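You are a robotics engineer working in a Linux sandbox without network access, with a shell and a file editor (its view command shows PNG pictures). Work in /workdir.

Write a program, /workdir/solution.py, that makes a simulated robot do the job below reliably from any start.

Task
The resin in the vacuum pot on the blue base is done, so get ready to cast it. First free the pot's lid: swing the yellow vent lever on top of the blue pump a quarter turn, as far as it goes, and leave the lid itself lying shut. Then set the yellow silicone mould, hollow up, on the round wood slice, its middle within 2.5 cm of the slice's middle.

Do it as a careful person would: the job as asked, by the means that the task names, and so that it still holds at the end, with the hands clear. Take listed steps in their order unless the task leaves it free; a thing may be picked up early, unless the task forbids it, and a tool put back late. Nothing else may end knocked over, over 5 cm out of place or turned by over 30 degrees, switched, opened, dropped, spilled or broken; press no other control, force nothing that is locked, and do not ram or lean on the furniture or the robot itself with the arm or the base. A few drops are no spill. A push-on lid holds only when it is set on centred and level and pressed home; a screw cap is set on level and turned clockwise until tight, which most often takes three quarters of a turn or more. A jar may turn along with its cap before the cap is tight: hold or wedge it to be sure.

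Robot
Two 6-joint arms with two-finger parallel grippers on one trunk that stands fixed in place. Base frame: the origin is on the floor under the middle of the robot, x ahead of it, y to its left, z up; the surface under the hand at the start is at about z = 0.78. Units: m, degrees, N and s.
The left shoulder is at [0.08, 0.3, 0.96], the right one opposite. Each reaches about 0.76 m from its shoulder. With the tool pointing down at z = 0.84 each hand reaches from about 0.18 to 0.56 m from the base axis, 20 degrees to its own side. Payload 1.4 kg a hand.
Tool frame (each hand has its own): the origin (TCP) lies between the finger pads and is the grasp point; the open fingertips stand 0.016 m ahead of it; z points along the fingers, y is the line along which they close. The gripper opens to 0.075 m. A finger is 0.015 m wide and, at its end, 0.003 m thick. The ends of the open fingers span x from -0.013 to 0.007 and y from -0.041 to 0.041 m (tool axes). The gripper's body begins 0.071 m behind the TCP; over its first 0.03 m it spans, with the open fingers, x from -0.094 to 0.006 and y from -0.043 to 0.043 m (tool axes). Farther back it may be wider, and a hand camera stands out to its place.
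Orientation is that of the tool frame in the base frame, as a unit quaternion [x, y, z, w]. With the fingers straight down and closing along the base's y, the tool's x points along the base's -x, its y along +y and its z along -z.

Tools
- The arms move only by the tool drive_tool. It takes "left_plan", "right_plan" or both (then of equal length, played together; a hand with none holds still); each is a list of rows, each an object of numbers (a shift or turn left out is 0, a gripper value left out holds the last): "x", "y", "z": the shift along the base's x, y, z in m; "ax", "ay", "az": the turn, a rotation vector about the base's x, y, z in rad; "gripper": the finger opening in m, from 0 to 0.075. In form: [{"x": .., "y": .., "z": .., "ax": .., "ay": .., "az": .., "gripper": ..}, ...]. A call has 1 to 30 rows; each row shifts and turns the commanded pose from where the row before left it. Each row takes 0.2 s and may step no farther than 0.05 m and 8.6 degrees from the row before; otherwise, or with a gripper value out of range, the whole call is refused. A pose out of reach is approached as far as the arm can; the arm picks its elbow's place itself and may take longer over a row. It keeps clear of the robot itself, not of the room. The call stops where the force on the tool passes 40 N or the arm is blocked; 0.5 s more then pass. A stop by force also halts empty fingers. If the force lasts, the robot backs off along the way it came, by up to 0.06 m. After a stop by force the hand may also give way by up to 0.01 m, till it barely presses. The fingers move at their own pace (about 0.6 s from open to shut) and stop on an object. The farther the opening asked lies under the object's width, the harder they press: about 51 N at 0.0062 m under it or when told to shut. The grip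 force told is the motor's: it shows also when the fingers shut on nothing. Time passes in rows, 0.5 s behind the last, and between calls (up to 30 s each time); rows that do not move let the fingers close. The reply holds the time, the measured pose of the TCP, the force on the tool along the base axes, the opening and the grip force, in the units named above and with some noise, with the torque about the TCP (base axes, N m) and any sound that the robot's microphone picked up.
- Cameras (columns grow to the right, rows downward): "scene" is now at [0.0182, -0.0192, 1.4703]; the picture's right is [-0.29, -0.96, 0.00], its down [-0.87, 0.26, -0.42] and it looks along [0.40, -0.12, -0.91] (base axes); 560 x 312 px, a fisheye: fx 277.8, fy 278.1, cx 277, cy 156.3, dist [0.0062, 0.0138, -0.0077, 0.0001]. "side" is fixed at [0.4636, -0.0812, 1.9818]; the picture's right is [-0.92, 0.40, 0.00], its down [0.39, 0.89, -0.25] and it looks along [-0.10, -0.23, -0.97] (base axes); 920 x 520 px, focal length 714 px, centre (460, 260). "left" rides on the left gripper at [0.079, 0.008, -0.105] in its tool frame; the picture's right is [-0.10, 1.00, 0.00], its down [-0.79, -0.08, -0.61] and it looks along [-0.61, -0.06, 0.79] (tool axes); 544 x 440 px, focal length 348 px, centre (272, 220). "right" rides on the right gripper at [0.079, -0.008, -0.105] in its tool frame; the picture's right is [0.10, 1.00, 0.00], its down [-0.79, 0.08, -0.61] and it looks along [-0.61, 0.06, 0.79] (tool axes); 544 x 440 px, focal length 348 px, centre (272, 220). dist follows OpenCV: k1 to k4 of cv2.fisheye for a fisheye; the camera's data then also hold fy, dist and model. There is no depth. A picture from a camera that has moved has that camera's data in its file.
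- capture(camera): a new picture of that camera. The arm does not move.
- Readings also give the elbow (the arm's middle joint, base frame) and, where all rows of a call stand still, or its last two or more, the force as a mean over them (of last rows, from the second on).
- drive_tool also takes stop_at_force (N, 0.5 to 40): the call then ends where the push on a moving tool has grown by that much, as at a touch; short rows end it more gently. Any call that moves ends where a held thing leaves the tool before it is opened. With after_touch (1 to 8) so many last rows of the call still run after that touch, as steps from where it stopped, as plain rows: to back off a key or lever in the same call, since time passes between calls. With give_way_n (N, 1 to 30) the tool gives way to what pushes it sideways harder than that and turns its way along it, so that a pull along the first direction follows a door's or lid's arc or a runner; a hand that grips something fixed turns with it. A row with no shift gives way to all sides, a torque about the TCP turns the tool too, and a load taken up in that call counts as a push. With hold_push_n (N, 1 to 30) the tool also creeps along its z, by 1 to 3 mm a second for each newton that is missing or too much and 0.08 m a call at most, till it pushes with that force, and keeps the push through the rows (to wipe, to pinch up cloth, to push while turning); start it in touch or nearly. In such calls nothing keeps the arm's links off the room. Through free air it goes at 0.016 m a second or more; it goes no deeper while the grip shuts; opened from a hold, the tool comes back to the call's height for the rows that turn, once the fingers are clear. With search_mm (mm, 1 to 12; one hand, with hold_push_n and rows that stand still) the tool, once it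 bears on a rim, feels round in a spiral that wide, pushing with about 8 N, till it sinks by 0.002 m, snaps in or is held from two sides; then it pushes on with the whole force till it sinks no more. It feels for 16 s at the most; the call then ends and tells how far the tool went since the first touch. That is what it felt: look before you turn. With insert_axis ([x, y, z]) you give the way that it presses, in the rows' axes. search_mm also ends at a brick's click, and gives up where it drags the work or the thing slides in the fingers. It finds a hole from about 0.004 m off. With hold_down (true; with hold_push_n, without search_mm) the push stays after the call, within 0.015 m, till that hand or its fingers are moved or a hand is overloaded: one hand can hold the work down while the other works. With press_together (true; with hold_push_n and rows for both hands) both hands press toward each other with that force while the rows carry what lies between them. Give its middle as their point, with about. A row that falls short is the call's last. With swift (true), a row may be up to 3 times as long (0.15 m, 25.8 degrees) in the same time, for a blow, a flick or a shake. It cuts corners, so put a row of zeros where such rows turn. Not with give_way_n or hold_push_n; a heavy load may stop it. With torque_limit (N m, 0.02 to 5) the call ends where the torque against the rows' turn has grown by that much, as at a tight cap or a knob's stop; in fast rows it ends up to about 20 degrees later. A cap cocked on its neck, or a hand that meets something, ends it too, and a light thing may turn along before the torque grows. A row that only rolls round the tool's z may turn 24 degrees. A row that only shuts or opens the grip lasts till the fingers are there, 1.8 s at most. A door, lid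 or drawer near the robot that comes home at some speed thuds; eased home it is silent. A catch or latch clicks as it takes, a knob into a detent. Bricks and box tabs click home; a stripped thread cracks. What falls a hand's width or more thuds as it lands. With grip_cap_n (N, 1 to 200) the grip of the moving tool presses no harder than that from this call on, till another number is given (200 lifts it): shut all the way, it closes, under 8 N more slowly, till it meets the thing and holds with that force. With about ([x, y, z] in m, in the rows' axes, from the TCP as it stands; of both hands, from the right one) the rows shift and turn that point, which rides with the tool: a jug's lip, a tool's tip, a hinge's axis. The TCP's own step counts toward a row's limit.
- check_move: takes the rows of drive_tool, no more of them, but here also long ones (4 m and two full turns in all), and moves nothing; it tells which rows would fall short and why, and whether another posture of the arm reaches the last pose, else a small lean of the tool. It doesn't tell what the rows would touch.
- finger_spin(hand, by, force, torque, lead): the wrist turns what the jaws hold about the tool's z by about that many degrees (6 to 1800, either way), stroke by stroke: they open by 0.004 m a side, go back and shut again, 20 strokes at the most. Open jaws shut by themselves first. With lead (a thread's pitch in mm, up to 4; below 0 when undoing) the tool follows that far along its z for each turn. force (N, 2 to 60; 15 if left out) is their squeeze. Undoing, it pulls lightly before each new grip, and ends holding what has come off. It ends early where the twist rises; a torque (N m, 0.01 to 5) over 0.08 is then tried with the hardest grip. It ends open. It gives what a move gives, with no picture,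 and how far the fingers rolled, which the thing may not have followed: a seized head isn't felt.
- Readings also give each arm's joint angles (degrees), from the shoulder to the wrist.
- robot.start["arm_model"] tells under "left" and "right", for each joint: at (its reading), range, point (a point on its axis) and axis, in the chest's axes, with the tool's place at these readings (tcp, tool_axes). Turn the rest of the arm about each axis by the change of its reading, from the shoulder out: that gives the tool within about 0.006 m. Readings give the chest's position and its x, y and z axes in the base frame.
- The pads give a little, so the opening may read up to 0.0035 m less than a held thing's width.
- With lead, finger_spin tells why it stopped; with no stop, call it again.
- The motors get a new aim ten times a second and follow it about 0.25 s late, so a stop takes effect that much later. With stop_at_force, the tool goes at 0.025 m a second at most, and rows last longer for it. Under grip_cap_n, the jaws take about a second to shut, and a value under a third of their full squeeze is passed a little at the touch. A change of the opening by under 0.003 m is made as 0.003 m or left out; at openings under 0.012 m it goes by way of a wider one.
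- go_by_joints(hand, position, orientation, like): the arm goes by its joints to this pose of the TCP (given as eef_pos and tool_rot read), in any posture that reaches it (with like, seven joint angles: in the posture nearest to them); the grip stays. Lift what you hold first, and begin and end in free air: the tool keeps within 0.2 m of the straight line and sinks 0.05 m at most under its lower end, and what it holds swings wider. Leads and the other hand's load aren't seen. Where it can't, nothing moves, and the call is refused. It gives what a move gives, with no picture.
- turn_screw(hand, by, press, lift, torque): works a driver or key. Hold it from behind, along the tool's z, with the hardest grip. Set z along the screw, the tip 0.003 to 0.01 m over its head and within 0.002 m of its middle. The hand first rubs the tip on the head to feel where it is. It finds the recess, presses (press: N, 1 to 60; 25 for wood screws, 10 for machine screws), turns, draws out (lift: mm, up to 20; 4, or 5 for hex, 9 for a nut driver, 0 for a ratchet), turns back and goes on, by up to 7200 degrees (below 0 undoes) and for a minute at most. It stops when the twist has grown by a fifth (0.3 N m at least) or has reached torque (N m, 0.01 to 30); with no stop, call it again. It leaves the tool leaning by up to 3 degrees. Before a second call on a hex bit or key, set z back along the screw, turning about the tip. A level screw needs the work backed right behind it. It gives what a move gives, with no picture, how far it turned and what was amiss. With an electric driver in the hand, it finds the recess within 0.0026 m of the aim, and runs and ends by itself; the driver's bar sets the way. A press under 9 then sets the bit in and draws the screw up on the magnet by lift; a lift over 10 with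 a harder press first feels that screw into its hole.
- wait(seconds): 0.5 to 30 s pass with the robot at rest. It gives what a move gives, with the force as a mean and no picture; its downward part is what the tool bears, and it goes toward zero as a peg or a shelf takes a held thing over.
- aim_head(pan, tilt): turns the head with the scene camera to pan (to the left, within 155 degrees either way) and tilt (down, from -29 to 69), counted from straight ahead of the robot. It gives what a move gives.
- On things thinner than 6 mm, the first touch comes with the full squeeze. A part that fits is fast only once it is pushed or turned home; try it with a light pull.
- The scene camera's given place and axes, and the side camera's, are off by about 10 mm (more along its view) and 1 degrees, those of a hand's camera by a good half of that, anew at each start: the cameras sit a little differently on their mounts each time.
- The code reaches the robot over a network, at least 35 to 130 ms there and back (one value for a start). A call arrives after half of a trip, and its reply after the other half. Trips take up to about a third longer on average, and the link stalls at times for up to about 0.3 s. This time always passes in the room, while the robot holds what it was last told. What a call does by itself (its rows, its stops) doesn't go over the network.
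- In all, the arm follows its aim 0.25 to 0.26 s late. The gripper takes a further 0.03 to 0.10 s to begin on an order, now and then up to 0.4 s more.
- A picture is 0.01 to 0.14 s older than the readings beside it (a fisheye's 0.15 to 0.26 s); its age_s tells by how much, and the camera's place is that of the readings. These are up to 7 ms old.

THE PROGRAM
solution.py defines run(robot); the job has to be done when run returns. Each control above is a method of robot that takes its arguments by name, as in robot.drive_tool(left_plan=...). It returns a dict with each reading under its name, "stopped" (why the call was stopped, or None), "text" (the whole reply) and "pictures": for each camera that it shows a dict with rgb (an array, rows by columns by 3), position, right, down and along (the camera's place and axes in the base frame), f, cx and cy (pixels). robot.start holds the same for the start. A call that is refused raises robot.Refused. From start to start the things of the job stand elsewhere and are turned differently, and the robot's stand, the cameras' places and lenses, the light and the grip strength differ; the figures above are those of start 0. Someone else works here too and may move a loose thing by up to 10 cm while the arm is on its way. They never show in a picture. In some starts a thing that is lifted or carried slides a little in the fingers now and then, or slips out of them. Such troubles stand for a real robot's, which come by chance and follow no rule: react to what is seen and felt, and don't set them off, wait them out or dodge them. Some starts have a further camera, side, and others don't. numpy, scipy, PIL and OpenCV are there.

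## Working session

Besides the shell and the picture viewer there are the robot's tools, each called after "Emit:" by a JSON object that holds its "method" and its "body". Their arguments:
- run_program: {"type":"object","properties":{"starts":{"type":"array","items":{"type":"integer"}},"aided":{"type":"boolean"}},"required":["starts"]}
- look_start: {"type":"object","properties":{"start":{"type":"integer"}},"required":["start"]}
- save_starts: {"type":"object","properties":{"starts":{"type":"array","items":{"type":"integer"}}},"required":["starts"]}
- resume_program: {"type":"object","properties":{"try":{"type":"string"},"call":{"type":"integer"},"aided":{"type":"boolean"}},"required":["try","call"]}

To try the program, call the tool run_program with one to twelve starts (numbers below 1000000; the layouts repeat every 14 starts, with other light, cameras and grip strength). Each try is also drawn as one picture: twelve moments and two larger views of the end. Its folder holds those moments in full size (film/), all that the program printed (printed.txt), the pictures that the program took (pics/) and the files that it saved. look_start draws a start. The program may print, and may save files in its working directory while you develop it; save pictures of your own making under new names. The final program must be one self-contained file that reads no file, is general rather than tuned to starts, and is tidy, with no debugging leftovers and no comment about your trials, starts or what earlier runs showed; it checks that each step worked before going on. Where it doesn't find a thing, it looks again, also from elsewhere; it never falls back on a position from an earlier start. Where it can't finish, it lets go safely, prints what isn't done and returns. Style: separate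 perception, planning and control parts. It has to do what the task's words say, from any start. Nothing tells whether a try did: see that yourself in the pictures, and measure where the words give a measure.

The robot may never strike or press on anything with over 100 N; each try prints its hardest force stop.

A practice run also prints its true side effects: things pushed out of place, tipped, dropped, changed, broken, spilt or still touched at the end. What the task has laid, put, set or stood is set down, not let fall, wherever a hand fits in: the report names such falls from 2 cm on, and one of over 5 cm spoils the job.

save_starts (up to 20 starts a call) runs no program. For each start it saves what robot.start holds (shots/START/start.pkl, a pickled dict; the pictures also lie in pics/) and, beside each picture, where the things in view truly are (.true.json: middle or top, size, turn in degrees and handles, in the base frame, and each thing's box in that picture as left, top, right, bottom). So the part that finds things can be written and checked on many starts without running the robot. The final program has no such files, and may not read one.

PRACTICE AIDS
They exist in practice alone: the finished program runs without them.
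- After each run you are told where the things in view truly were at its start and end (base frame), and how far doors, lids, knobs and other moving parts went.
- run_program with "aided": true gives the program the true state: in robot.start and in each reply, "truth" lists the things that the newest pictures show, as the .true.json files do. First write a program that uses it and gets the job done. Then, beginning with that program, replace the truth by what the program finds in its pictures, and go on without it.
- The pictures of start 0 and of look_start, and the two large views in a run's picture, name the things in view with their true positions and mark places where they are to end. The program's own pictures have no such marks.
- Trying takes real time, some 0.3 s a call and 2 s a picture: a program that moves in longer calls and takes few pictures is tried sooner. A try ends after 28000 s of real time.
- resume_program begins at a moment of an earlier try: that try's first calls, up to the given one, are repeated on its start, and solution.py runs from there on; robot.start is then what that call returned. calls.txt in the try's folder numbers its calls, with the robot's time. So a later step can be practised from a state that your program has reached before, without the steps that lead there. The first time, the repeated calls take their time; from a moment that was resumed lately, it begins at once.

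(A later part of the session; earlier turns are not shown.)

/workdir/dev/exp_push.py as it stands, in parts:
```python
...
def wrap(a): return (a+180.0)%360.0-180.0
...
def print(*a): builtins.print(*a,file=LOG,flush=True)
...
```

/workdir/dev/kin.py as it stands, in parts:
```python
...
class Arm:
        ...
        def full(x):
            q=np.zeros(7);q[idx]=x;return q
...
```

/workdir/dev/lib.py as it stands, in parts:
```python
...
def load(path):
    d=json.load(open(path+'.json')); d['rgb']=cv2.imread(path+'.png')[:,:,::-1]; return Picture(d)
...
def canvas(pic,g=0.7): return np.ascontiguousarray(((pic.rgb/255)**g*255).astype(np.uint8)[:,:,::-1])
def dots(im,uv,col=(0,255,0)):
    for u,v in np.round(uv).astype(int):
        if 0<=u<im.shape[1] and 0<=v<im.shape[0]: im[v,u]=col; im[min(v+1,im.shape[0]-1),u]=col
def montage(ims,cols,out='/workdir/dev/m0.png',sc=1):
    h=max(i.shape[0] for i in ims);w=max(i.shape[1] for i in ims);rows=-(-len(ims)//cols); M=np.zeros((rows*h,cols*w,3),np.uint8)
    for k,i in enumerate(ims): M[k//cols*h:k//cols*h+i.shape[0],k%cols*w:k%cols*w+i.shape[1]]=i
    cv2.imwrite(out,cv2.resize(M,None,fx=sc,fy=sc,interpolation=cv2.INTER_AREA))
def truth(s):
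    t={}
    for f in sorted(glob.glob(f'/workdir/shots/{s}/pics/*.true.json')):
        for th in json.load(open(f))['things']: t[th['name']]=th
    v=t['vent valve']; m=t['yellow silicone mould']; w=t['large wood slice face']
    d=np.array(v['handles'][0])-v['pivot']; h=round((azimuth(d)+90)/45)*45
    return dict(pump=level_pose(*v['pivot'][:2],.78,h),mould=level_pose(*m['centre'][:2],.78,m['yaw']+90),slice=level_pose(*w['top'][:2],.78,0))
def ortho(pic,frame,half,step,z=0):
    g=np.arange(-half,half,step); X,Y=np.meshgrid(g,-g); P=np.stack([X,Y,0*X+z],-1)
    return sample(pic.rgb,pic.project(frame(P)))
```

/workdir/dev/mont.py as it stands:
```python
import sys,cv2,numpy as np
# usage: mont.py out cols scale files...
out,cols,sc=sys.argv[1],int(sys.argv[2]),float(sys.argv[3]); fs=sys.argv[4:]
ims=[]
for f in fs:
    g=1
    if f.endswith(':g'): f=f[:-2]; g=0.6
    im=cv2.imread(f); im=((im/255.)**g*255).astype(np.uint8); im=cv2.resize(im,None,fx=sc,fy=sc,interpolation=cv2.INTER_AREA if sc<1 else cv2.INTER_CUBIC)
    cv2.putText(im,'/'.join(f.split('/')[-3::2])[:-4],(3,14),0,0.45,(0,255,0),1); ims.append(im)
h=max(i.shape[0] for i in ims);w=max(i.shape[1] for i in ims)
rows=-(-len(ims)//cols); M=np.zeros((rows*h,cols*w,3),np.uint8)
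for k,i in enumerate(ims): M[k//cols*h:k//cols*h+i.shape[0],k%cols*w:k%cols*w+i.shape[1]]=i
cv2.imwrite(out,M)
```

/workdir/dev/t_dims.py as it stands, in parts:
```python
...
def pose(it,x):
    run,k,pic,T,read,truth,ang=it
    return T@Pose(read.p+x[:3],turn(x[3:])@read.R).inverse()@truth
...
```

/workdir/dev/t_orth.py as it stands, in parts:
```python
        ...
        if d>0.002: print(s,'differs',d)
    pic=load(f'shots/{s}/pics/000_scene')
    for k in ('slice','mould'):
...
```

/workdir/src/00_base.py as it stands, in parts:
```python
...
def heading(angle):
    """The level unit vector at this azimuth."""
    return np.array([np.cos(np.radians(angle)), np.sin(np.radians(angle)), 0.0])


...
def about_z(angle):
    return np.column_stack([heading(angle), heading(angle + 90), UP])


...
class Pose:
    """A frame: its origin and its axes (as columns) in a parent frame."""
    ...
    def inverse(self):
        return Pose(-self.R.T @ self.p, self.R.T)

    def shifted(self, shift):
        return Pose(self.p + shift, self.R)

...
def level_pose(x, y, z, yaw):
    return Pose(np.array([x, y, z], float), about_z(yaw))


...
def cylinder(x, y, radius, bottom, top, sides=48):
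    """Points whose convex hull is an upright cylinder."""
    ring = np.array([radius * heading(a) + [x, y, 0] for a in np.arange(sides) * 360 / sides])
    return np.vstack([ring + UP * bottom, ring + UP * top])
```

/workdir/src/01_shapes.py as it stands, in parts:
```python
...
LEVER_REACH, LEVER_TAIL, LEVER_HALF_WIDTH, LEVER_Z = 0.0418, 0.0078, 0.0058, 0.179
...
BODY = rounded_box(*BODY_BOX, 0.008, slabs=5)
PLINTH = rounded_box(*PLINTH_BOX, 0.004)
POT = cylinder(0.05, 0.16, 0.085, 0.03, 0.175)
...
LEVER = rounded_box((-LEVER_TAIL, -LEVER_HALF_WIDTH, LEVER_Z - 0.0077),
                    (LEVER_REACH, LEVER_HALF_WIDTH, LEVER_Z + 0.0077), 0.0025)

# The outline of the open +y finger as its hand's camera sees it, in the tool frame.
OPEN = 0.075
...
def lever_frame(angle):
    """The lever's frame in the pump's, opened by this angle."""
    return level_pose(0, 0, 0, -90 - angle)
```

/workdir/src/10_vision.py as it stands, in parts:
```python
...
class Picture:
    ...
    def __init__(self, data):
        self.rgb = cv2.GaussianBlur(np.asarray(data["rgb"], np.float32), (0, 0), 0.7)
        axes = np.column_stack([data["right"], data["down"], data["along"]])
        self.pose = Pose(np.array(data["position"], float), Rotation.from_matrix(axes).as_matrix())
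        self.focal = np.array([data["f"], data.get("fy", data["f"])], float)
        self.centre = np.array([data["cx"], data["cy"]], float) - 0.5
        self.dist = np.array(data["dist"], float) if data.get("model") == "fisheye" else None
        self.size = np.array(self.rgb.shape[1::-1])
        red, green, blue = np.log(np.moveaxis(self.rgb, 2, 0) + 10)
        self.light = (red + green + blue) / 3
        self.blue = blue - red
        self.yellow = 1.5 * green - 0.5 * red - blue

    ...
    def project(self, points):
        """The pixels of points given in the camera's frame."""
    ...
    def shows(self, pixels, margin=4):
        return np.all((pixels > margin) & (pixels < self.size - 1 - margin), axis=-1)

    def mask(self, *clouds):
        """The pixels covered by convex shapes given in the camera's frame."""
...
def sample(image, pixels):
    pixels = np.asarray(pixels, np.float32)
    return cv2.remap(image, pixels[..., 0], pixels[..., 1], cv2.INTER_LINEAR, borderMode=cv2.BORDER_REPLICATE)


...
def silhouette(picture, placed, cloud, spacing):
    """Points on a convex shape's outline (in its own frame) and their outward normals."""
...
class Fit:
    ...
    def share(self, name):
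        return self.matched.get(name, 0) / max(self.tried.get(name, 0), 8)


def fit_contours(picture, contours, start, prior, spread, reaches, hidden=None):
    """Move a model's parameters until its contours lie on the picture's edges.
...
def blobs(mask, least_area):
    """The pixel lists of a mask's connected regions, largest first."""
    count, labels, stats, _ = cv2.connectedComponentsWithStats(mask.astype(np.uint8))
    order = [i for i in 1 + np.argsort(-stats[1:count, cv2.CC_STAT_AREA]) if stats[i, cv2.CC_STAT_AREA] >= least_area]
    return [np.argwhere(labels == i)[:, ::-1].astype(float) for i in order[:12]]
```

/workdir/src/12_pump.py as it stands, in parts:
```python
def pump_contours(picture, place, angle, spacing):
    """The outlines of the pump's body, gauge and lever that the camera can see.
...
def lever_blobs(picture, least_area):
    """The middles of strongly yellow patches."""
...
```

View /workdir/dev/m0.png

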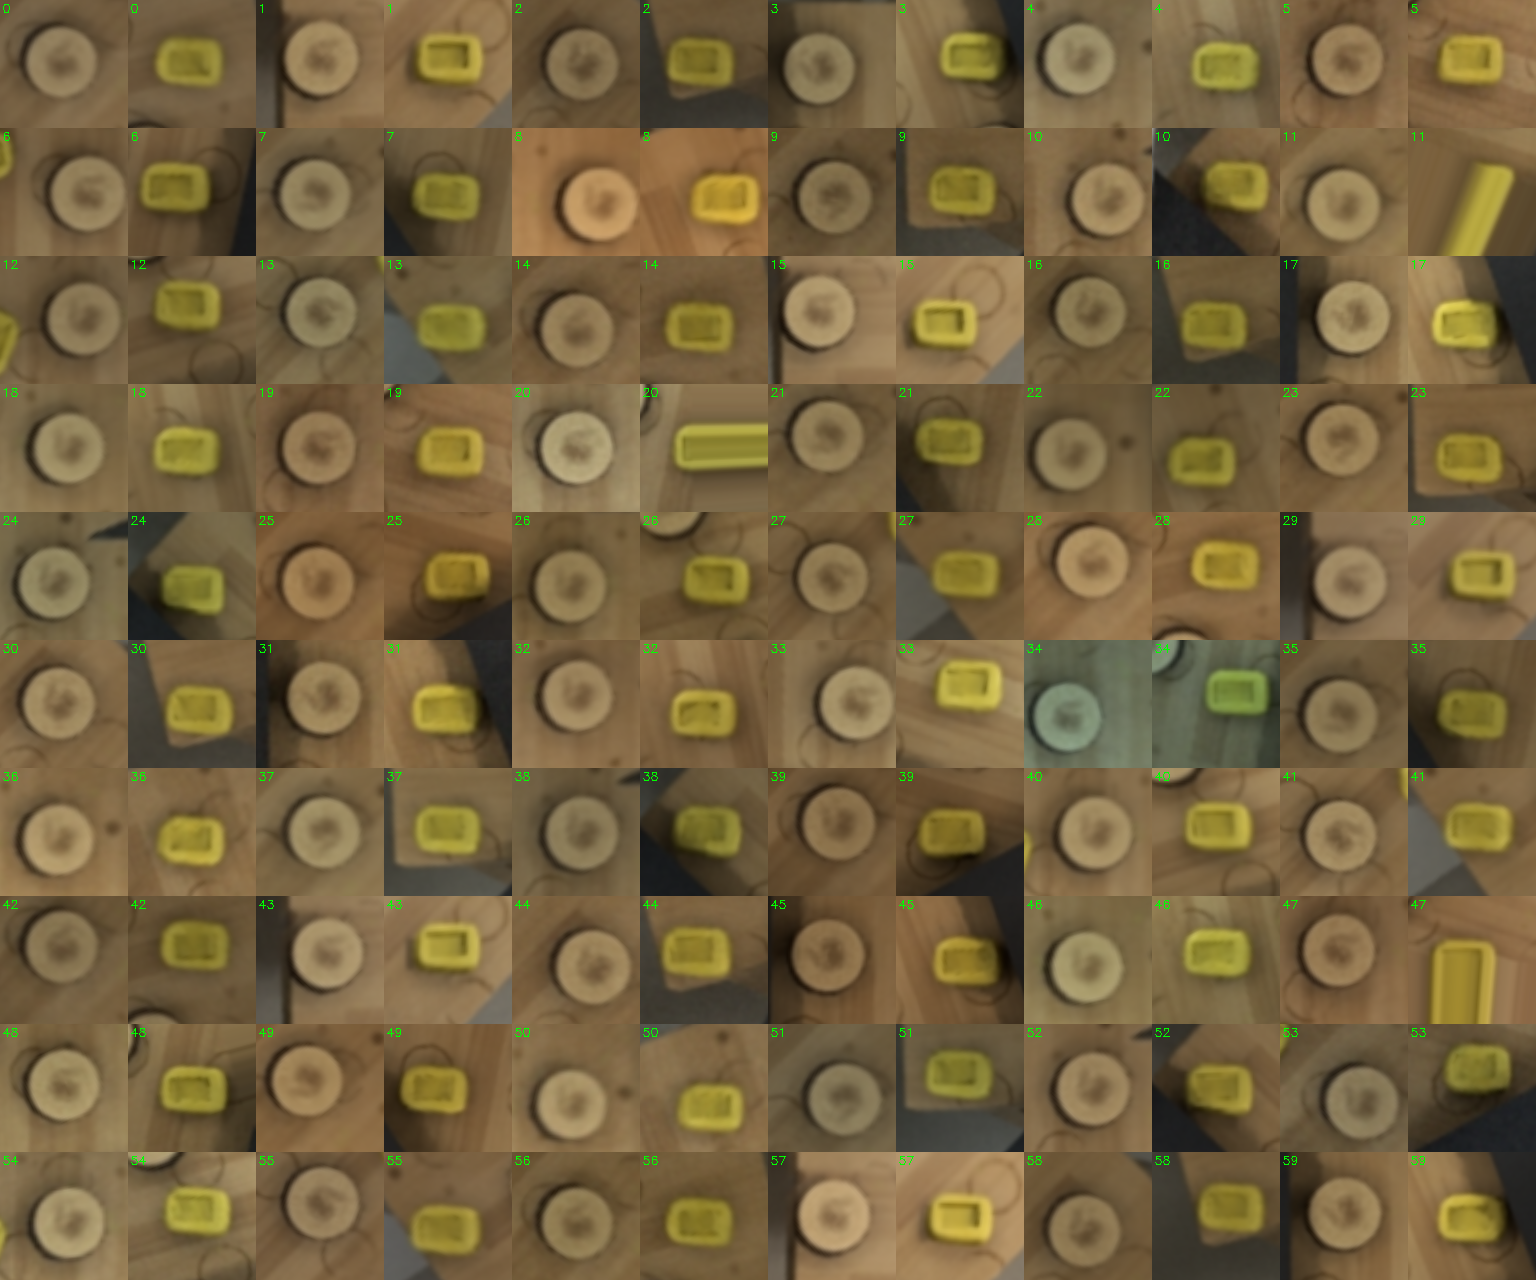

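```bash
cd /workdir/dev; cat > t_avg.py <<'E'
from lib import *
acc={}
for k in ('slice','mould'):
  L=[]
  for s in range(60):
    T=truth(s); t={}
    pic=load(f'shots/{s}/pics/000_side')
    fr=T[k]
    if k=='mould':
        for it in range(2):
            im=ortho(pic,pic.pose.inverse()@fr,0.08,0.0005,0.012)
            r,g,b=np.log(im.transpose(2,0,1)+10); y=1.5*g-.5*r-b
            m=y>np.median(y)+0.3
            if m.sum()<5000: break
            c=blobs(m,100)[0].mean(0); fr=fr.shifted(fr.R@[(c[0]-160)*.0005,-(c[1]-160)*.0005,0])
        if 14000<m.sum()<22000: L.append(ortho(pic,pic.pose.inverse()@fr,0.06,0.00025,0.012))
  acc[k]=L
L=acc['mould']; print(len(L))
M=np.mean(L,0)[:,:,::-1].astype(np.uint8).copy()
for i in range(0,480,40): cv2.line(M,(i,0),(i,479),(90,90,90)); cv2.line(M,(0,i),(479,i),(90,90,90))
montage([M,L[0][:,:,::-1].astype(np.uint8),L[5][:,:,::-1].astype(np.uint8)],3)
E
python t_avg.py
```

```text
60
```

View /workdir/dev/m0.png

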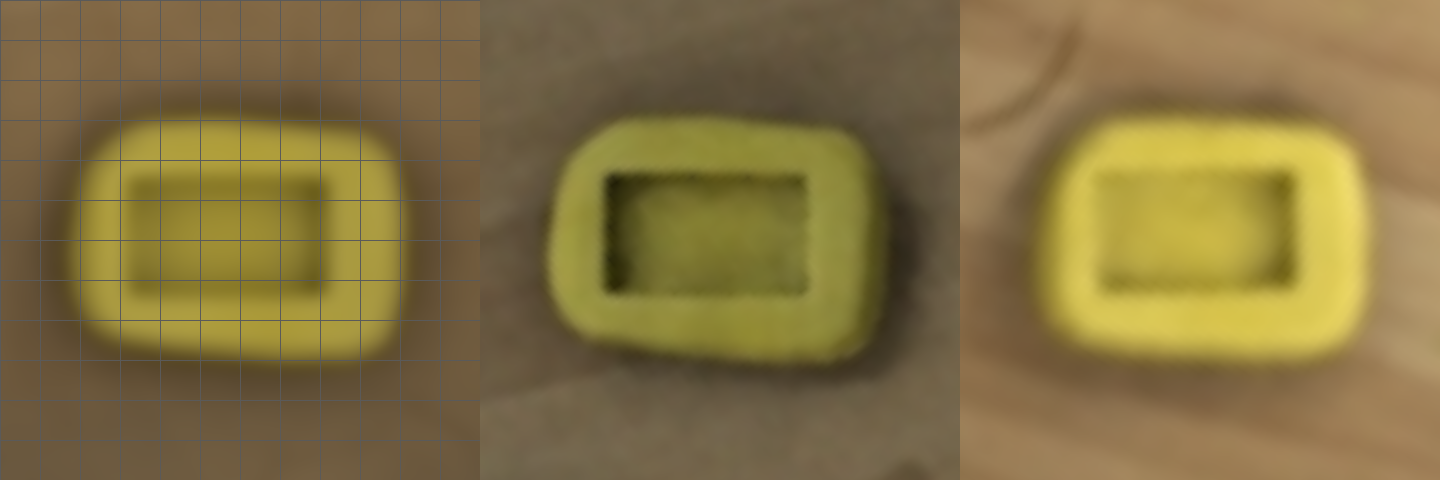

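```bash
cd /workdir/dev; cat >> t_avg.py <<'E'
from scipy.optimize import least_squares
A=np.mean(L,0); r,g,b=np.log(A.transpose(2,0,1)+10); y=1.5*g-.5*r-b
th=(np.median(y[:30])+np.median(y[200:280,340:380]))/2
cs,_=cv2.findContours((y>th).astype(np.uint8),cv2.RETR_EXTERNAL,cv2.CHAIN_APPROX_NONE); c=max(cs,key=len)[:,0].astype(float)
P=np.c_[(c[:,0]-240)/4,-(c[:,1]-240)/4]
def f(x):
    a,b,n,k,rot,x0,y0=x; Q=(P-[x0,y0])@about_z(rot)[:2,:2]; u=Q[:,0]-k*Q[:,1]; v=Q[:,1]
    return ((np.abs(u/a)**n+np.abs(v/b)**n)**(1/n)-1)*np.linalg.norm(Q,axis=1)
r=least_squares(f,[42,30,4,0,-4,0,0]); print(r.x,np.std(r.fun),np.abs(r.fun).max())
E
python t_avg.py; python mont.py m0.png 2 1.0 shots/{1,3,0,34}/pics/000_side.png
```

```text
60
[43.188 31.459  3.279  0.011 -3.55  -0.056  0.124] 0.5949761791217734 1.599378401189184
```

View /workdir/dev/m0.png

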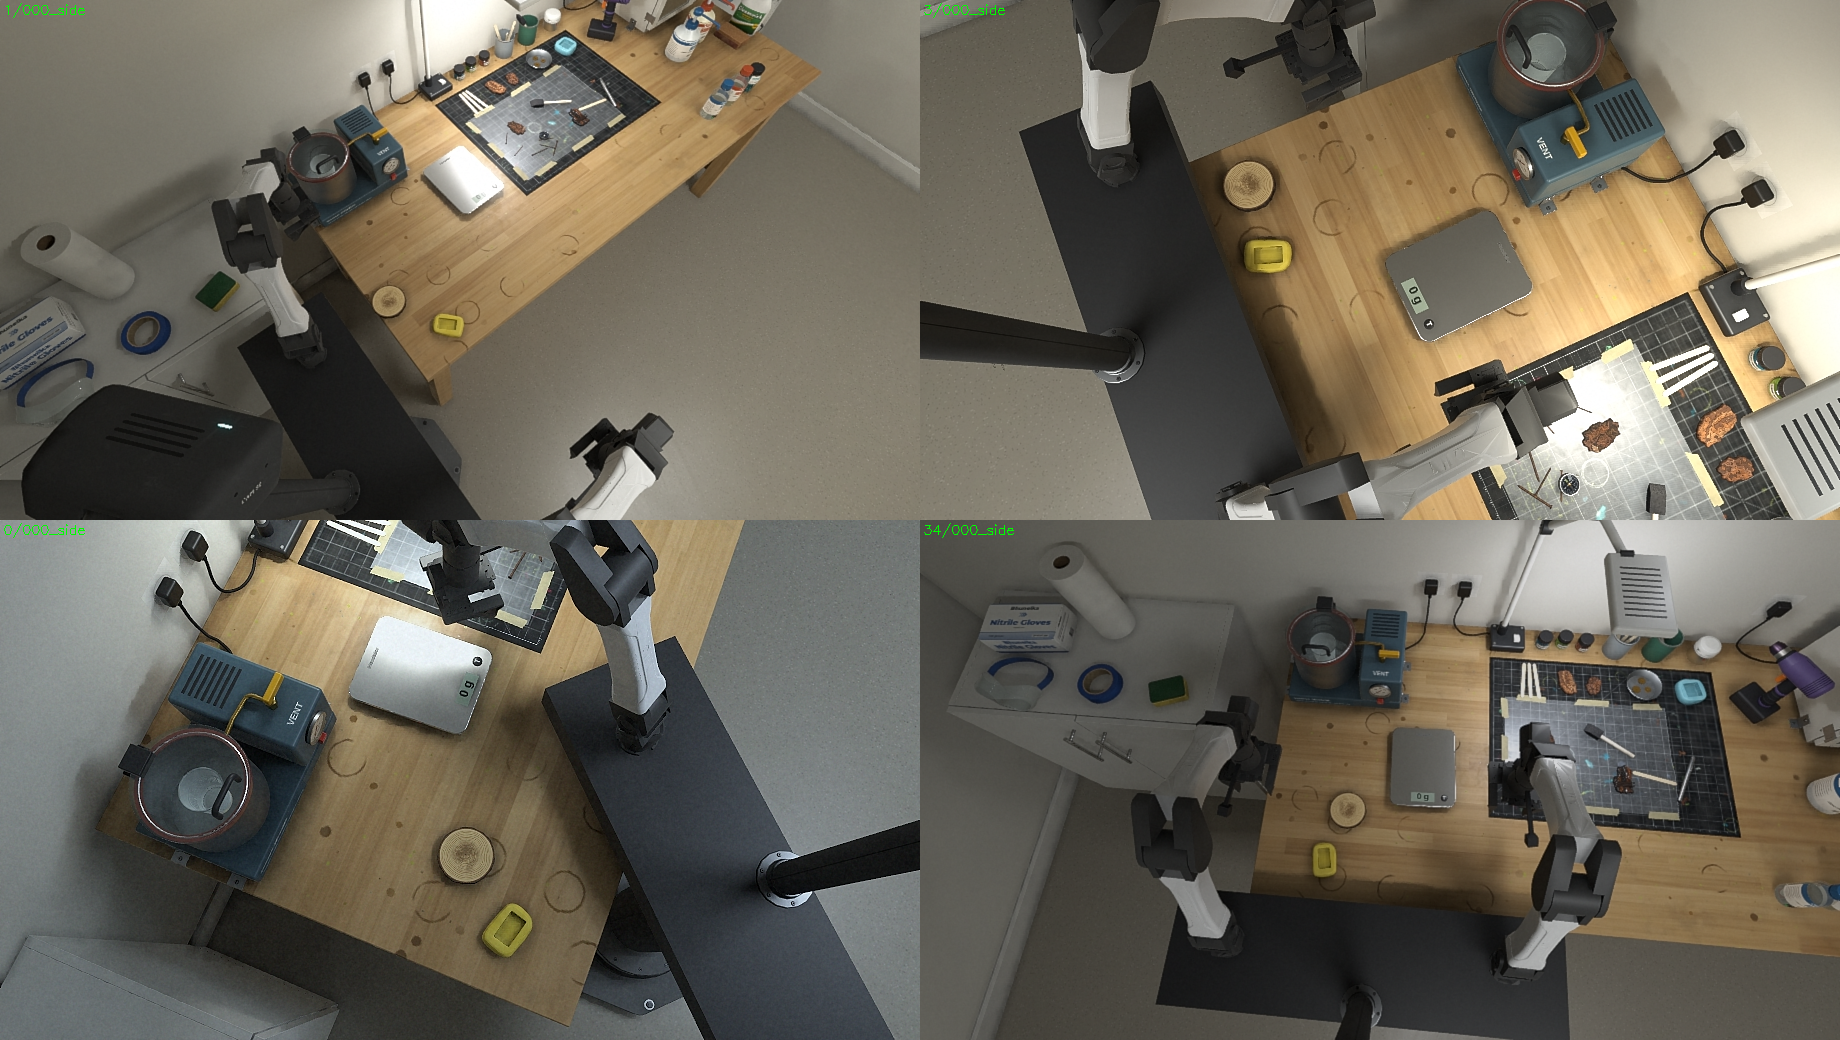

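```bash
cd /workdir; python - <<'E'
s=open('src/10_vision.py').read()
s=s.replace("self.yellow = 1.5 * green - 0.5 * red - blue","self.yellow = green - blue - 0.5 * np.abs(red - green)")
open('src/10_vision.py','w').write(s)
s=open('src/01_shapes.py').read()
s=s.replace('''# The outline of the open''','''# The mould's and the slice's frames lie in the middle of their undersides; the mould's x runs along it.
MOULD_HALF, MOULD_HEIGHT, HOLLOW_HALF = np.array([0.042, 0.030]), 0.016, np.array([0.025, 0.015])
SLICE_RADIUS, FACE_RADIUS, SLICE_HEIGHT = 0.0475, 0.0445, 0.014
ROUND = np.array([heading(a)[:2] for a in np.arange(0, 360, 6)])
SQUARISH = np.sign(ROUND) * np.abs(ROUND) ** 0.57
MOULD = np.vstack([np.c_[SQUARISH * (MOULD_HALF - inset), np.full(len(ROUND), z)]
                   for inset, z in ((0.001, 0.0), (0.0, 0.004), (0.0005, 0.009), (0.002, 0.013), (0.006, MOULD_HEIGHT))])
SLICE = cylinder(0, 0, SLICE_RADIUS, 0, SLICE_HEIGHT)
FACE = cylinder(0, 0, FACE_RADIUS, SLICE_HEIGHT, SLICE_HEIGHT)

# The outline of the open''')
open('src/01_shapes.py','w').write(s)
E
cat > src/13_things.py <<'E'

def find_pump(picture):
    """The pump's pose on the table from a distant picture, or None.

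    Each yellow patch is tried as the lever, with the blue body and plinth turned around it.
    """
    view = picture.pose.inverse()
    middle = lever_frame(0)(LEVER.mean(axis=0))
    blue = np.clip(picture.blue - np.median(picture.blue), 0, 0.6)

    def score(pose):
        body, plinth, pot = (picture.mask((view @ pose)(cloud)) for cloud in (BODY, PLINTH, POT))
        painted = body | plinth & ~pot
        around = (cv2.dilate((painted | pot).astype(np.uint8), np.ones((9, 9), np.uint8)) > 0) & ~painted
        return (blue[painted].sum() / (painted.sum() + 200) - blue[around].mean()) if painted.any() else 0.0

    poses = []
    for pixel in lever_blobs(picture, 5):
        ray = picture.pose.R @ picture.ray(pixel)
        distance = (TABLE_Z + LEVER_Z - picture.pose.p[2]) / min(ray[2], -1e-3)
        spot = picture.pose.p + distance * ray
        if np.linalg.norm(spot[:2]) < 1.2:
            poses += [Pose(spot - about_z(yaw) @ middle, about_z(yaw)) for yaw in range(0, 360, 15)]
    rough = max(poses, key=score, default=None)
    if rough is None:
        return None

    def place(x):
        return view @ level_pose(*(rough.p + x[:3]), rough.yaw + x[3])

    fit = fit_contours(picture, pump_contours(picture, place, lambda x: x[4], 3), np.zeros(5), np.zeros(5),
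                       [0.03, 0.03, 0.005, 15, 5], (6, 5, 4, 3, 3))
    pose = picture.pose @ place(fit.x)
    return pose, score(pose), fit


class TopView:
    """A picture redrawn as seen from above on a level plane around a spot in the base frame."""
    STEP = 0.0025

    def __init__(self, picture, middle, half, hidden=None):
        steps = np.arange(-half, half, self.STEP)
        self.points = middle + np.dstack([*np.meshgrid(steps, steps), np.zeros((len(steps),) * 2)])
        seen = picture.pose.inverse()(self.points)
        self.pixels = picture.project(seen)
        self.valid = picture.shows(self.pixels, 1) & (seen[..., 2] > 0.02)
        if hidden is not None:
            self.valid &= sample(hidden.astype(np.float32), self.pixels) == 0

    def edge_strength(self, cue, outline, normals, inside, outside, limit):
        """For each spot, how well the cue drops across an outline laid around it, from 0 to 1."""
        image = np.where(self.valid, sample(cue, self.pixels), np.nan)
        pad = 30
        padded = np.pad(image, pad, constant_values=np.nan)

        def shifted(offset):
            u, v = pad + np.round(offset / self.STEP).astype(int)
            return padded[v:v + len(image), u:u + len(image)]

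        total = np.zeros(image.shape, np.float32)
        for point, normal in zip(outline, normals):
            drop = shifted(point - inside * normal) - np.fmin.reduce([shifted(point + d * normal) for d in outside])
            total += np.nan_to_num(np.clip(drop / limit, -1, 1))
        return total / len(outline)

    def peaks(self, strength, least):
        """The places of the strongest local maxima, with their grid indices."""
        top = (strength >= cv2.dilate(strength, np.ones((15, 15), np.uint8))) & (strength > least)
        return sorted(map(tuple, np.argwhere(top)), key=lambda index: -strength[index])[:4]
E
cd dev; cat > t_find.py <<'E'
from lib import *
ims=[]
for s in range(60):
    T=truth(s); pic=load(f'shots/{s}/pics/000_scene'); t=time.time()
    r=find_pump(pic)
    if r is None: print(s,None); continue
    pose,sc,fit=r
    print(s,(pose.p-T['pump'].p)*1000//1,round(wrap(pose.yaw-T['pump'].yaw),1),round(sc,2),{k:round(fit.share(k),2) for k in fit.tried},round(fit.x[4]),round(time.time()-t,1))
    im=canvas(pic); v=pic.pose.inverse()@pose
    for c in (BODY,PLINTH,POT): dots(im,pic.project(v(silhouette(pic,v,c,3)[0])))
    u,w=pic.project(v([0.05,0.08,0.1])).astype(int); im=np.pad(im,((200,200),(200,200),(0,0)))[w+200-70:w+200+70,u+200-80:u+200+80].copy()
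    if im.shape[:2]==(140,160): cv2.putText(im,str(s),(2,12),0,.4,(0,255,0)); ims.append(im)
montage(ims,10,sc=1.2)
E
python t_find.py
```

```text
0 [-5.  6. -5.] -0.5 0.12 {'body': 0.88, 'gauge': 0.89, 'lever': 1.0} -2 0.1
1 [-248. -542.    0.] -60.1 0.01 {'body': 0.0, 'gauge': 0.05, 'lever': 0.54} -2 0.0
2 [ 8. -6. -4.] -0.7 0.15 {'body': 0.88, 'gauge': 0.59, 'lever': 0.96} -1 0.1
3 [-26.  -5.  -5.] -1.2 0.14 {'body': 0.82, 'gauge': 0.5, 'lever': 1.0} -2 0.1
4 [-10.   9.  -5.] 0.3 0.14 {'body': 0.84, 'gauge': 0.72, 'lever': 1.0} -1 0.1
5 [ 9. 11. -3.] 0.7 0.14 {'body': 0.84, 'gauge': 0.67, 'lever': 1.0} 0 0.1
6 [53. -6.  4.] 0.3 0.17 {'body': 0.9, 'gauge': 0.47, 'lever': 1.0} 0 0.1
7 [-373.  424.    0.] -96.5 0.04 {'body': 0.01, 'lever': 0.46} -3 0.0
8 [ 43. -16.   3.] 0.2 0.17 {'body': 0.85, 'gauge': 0.59, 'lever': 1.0} -1 0.1
9 [  6. -18.   1.] -0.3 0.17 {'body': 0.88, 'gauge': 0.5, 'lever': 1.0} 0 0.1
10 [ 37. -10.   1.] 0.0 0.16 {'body': 0.88, 'gauge': 0.47, 'lever': 1.0} 0 0.1
11 [ -2. -28.  -2.] -1.1 0.14 {'body': 0.9, 'gauge': 0.59, 'lever': 0.96} -1 0.1
12 [36. -2.  1.] -0.5 0.16 {'body': 0.88, 'gauge': 0.53, 'lever': 1.0} 1 0.1
13 [-10.  25.  -2.] 2.8 0.1 {'body': 0.56, 'gauge': 0.56, 'lever': 1.0} 0 0.1
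14 [ 10. -25.   1.] 0.1 0.15 {'body': 0.78, 'gauge': 0.59, 'lever': 1.0} -1 0.1
15 [-262. -564.    0.] 91.1 0.01 {'body': 0.0, 'lever': 0.33} 0 0.1
16 [ 1. 19. -3.] -1.9 0.13 {'body': 0.81, 'gauge': 0.44, 'lever': 1.0} 0 0.1
17 [-570.   14.   -1.] -146.3 0.05 {'body': 0.01, 'lever': 0.26} 0 0.1
18 [ 2.  1. -5.] -1.3 0.13 {'body': 0.88, 'gauge': 0.56, 'lever': 1.0} -1 0.1
19 [13.  4.  3.] 0.8 0.16 {'body': 0.92, 'gauge': 0.47, 'lever': 1.0} 0 0.1
20 [ 9.  4. -1.] 0.7 0.17 {'body': 0.88, 'gauge': 0.59, 'lever': 1.0} 0 0.1
21 [-2. 10. -3.] -0.3 0.14 {'body': 0.92, 'gauge': 0.67, 'lever': 1.0} -2 0.1
22 [-16.  -6.  -4.] 0.1 0.15 {'body': 0.84, 'gauge': 0.53, 'lever': 1.0} -3 0.1
23 [ 0.  6. -4.] 0.4 0.15 {'body': 0.92, 'gauge': 0.67, 'lever': 1.0} -1 0.1
24 [-13.  -6.  -5.] -0.1 0.15 {'body': 0.88, 'gauge': 0.61, 'lever': 1.0} -1 0.1
25 [  6. -15.  -1.] 0.5 0.15 {'body': 0.88, 'gauge': 0.65, 'lever': 1.0} -1 0.1
26 [ -6. -16.  -5.] -0.8 0.16 {'body': 0.88, 'gauge': 0.67, 'lever': 1.0} -2 0.1
27 [ 2.  5. -2.] 1.4 0.13 {'body': 0.78, 'gauge': 0.65, 'lever': 1.0} 0 0.1
28 [ 9. 18. -4.] 0.8 0.15 {'body': 0.86, 'gauge': 0.76, 'lever': 1.0} -2 0.1
29 [-236. -585.    0.] 115.6 0.01 {'body': 0.0, 'lever': 0.47} -1 0.1
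30 [-2. -5. -3.] 0.3 0.14 {'body': 0.92, 'gauge': 0.59, 'lever': 1.0} -1 0.1
31 [-575.   14.   -1.] -143.0 0.05 {'body': 0.01, 'lever': 0.35} 0 0.1
32 [-3. 14. -4.] -0.7 0.14 {'body': 0.8, 'gauge': 0.53, 'lever': 1.0} -1 0.1
33 [51. -5.  2.] -0.9 0.16 {'body': 0.83, 'gauge': 0.47, 'lever': 1.0} -2 0.1
34 [-51.  -3.  -4.] 1.0 0.13 {'body': 0.42, 'gauge': 0.39, 'lever': 1.0} -1 0.1
35 [-376.  417.    0.] -95.0 0.03 {'body': 0.01, 'lever': 0.49} -3 0.0
36 [-10. -10.  -5.] -1.0 0.13 {'body': 0.84, 'gauge': 0.53, 'lever': 1.0} -2 0.1
37 [ 8. -1. -3.] 0.2 0.14 {'body': 0.84, 'gauge': 0.61, 'lever': 1.0} -1 0.1
38 [16. -7. -1.] -0.4 0.16 {'body': 0.86, 'gauge': 0.53, 'lever': 1.0} -1 0.1
39 [20.  3. -1.] 0.7 0.15 {'body': 0.85, 'gauge': 0.59, 'lever': 1.0} -1 0.1
40 [19.  3. -1.] 0.6 0.13 {'body': 0.38, 'gauge': 0.67, 'lever': 1.0} 0 0.1
41 [-19.  -5.  -3.] 0.3 0.12 {'body': 0.78, 'gauge': 0.65, 'lever': 1.0} -2 0.1
42 [ 3. 13. -2.] 1.2 0.14 {'body': 0.78, 'gauge': 0.71, 'lever': 1.0} -1 0.1
43 [-6.  4. -2.] 2.6 0.08 {'body': 0.9, 'gauge': 0.53, 'lever': 0.96} -1 0.1
44 [-325.  535.   -1.] -104.1 0.04 {'body': 0.02, 'lever': 0.48} -2 0.1
45 [ 4.  2. -1.] -0.3 0.16 {'body': 0.9, 'gauge': 0.61, 'lever': 1.0} 0 0.1
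46 [ 4. -6. -3.] 0.4 0.16 {'body': 0.84, 'gauge': 0.53, 'lever': 1.0} -1 0.1
47 [-1. 13. -3.] 0.6 0.15 {'body': 0.92, 'gauge': 0.59, 'lever': 1.0} 0 0.1
48 [ 2.  8. -3.] 0.6 0.16 {'body': 0.86, 'gauge': 0.59, 'lever': 1.0} 0 0.1
49 [-21.  12.  -5.] 0.0 0.12 {'body': 0.82, 'gauge': 0.82, 'lever': 1.0} -1 0.1
50 [-11. -10.  -5.] -0.2 0.13 {'body': 0.75, 'gauge': 0.44, 'lever': 1.0} -1 0.1
51 [ 17. -23.  -1.] -0.6 0.16 {'body': 0.86, 'gauge': 0.53, 'lever': 1.0} -1 0.1
52 [20. -3.  1.] 0.2 0.16 {'body': 0.9, 'gauge': 0.5, 'lever': 1.0} 0 0.1
53 [ 33. -29.   1.] 0.2 0.15 {'body': 0.87, 'gauge': 0.53, 'lever': 0.88} -1 0.1
54 [  0. -16.  -3.] -0.1 0.13 {'body': 0.78, 'gauge': 0.53, 'lever': 1.0} 0 0.1
55 [ 5. 11. -2.] 0.8 0.13 {'body': 0.72, 'gauge': 0.59, 'lever': 1.0} 0 0.1
56 [  8. -11.  -2.] 0.4 0.15 {'body': 0.85, 'gauge': 0.65, 'lever': 1.0} 0 0.1
57 [-230. -582.    0.] 94.9 0.01 {'body': 0.0, 'lever': 0.5} -1 0.1
58 [-301.  539.    0.] -119.1 0.02 {'body': 0.02, 'lever': 0.38} 0 0.0
59 [12. 11. -2.] 1.0 0.16 {'body': 0.88, 'gauge': 0.67, 'lever': 1.0} 0 0.1
```

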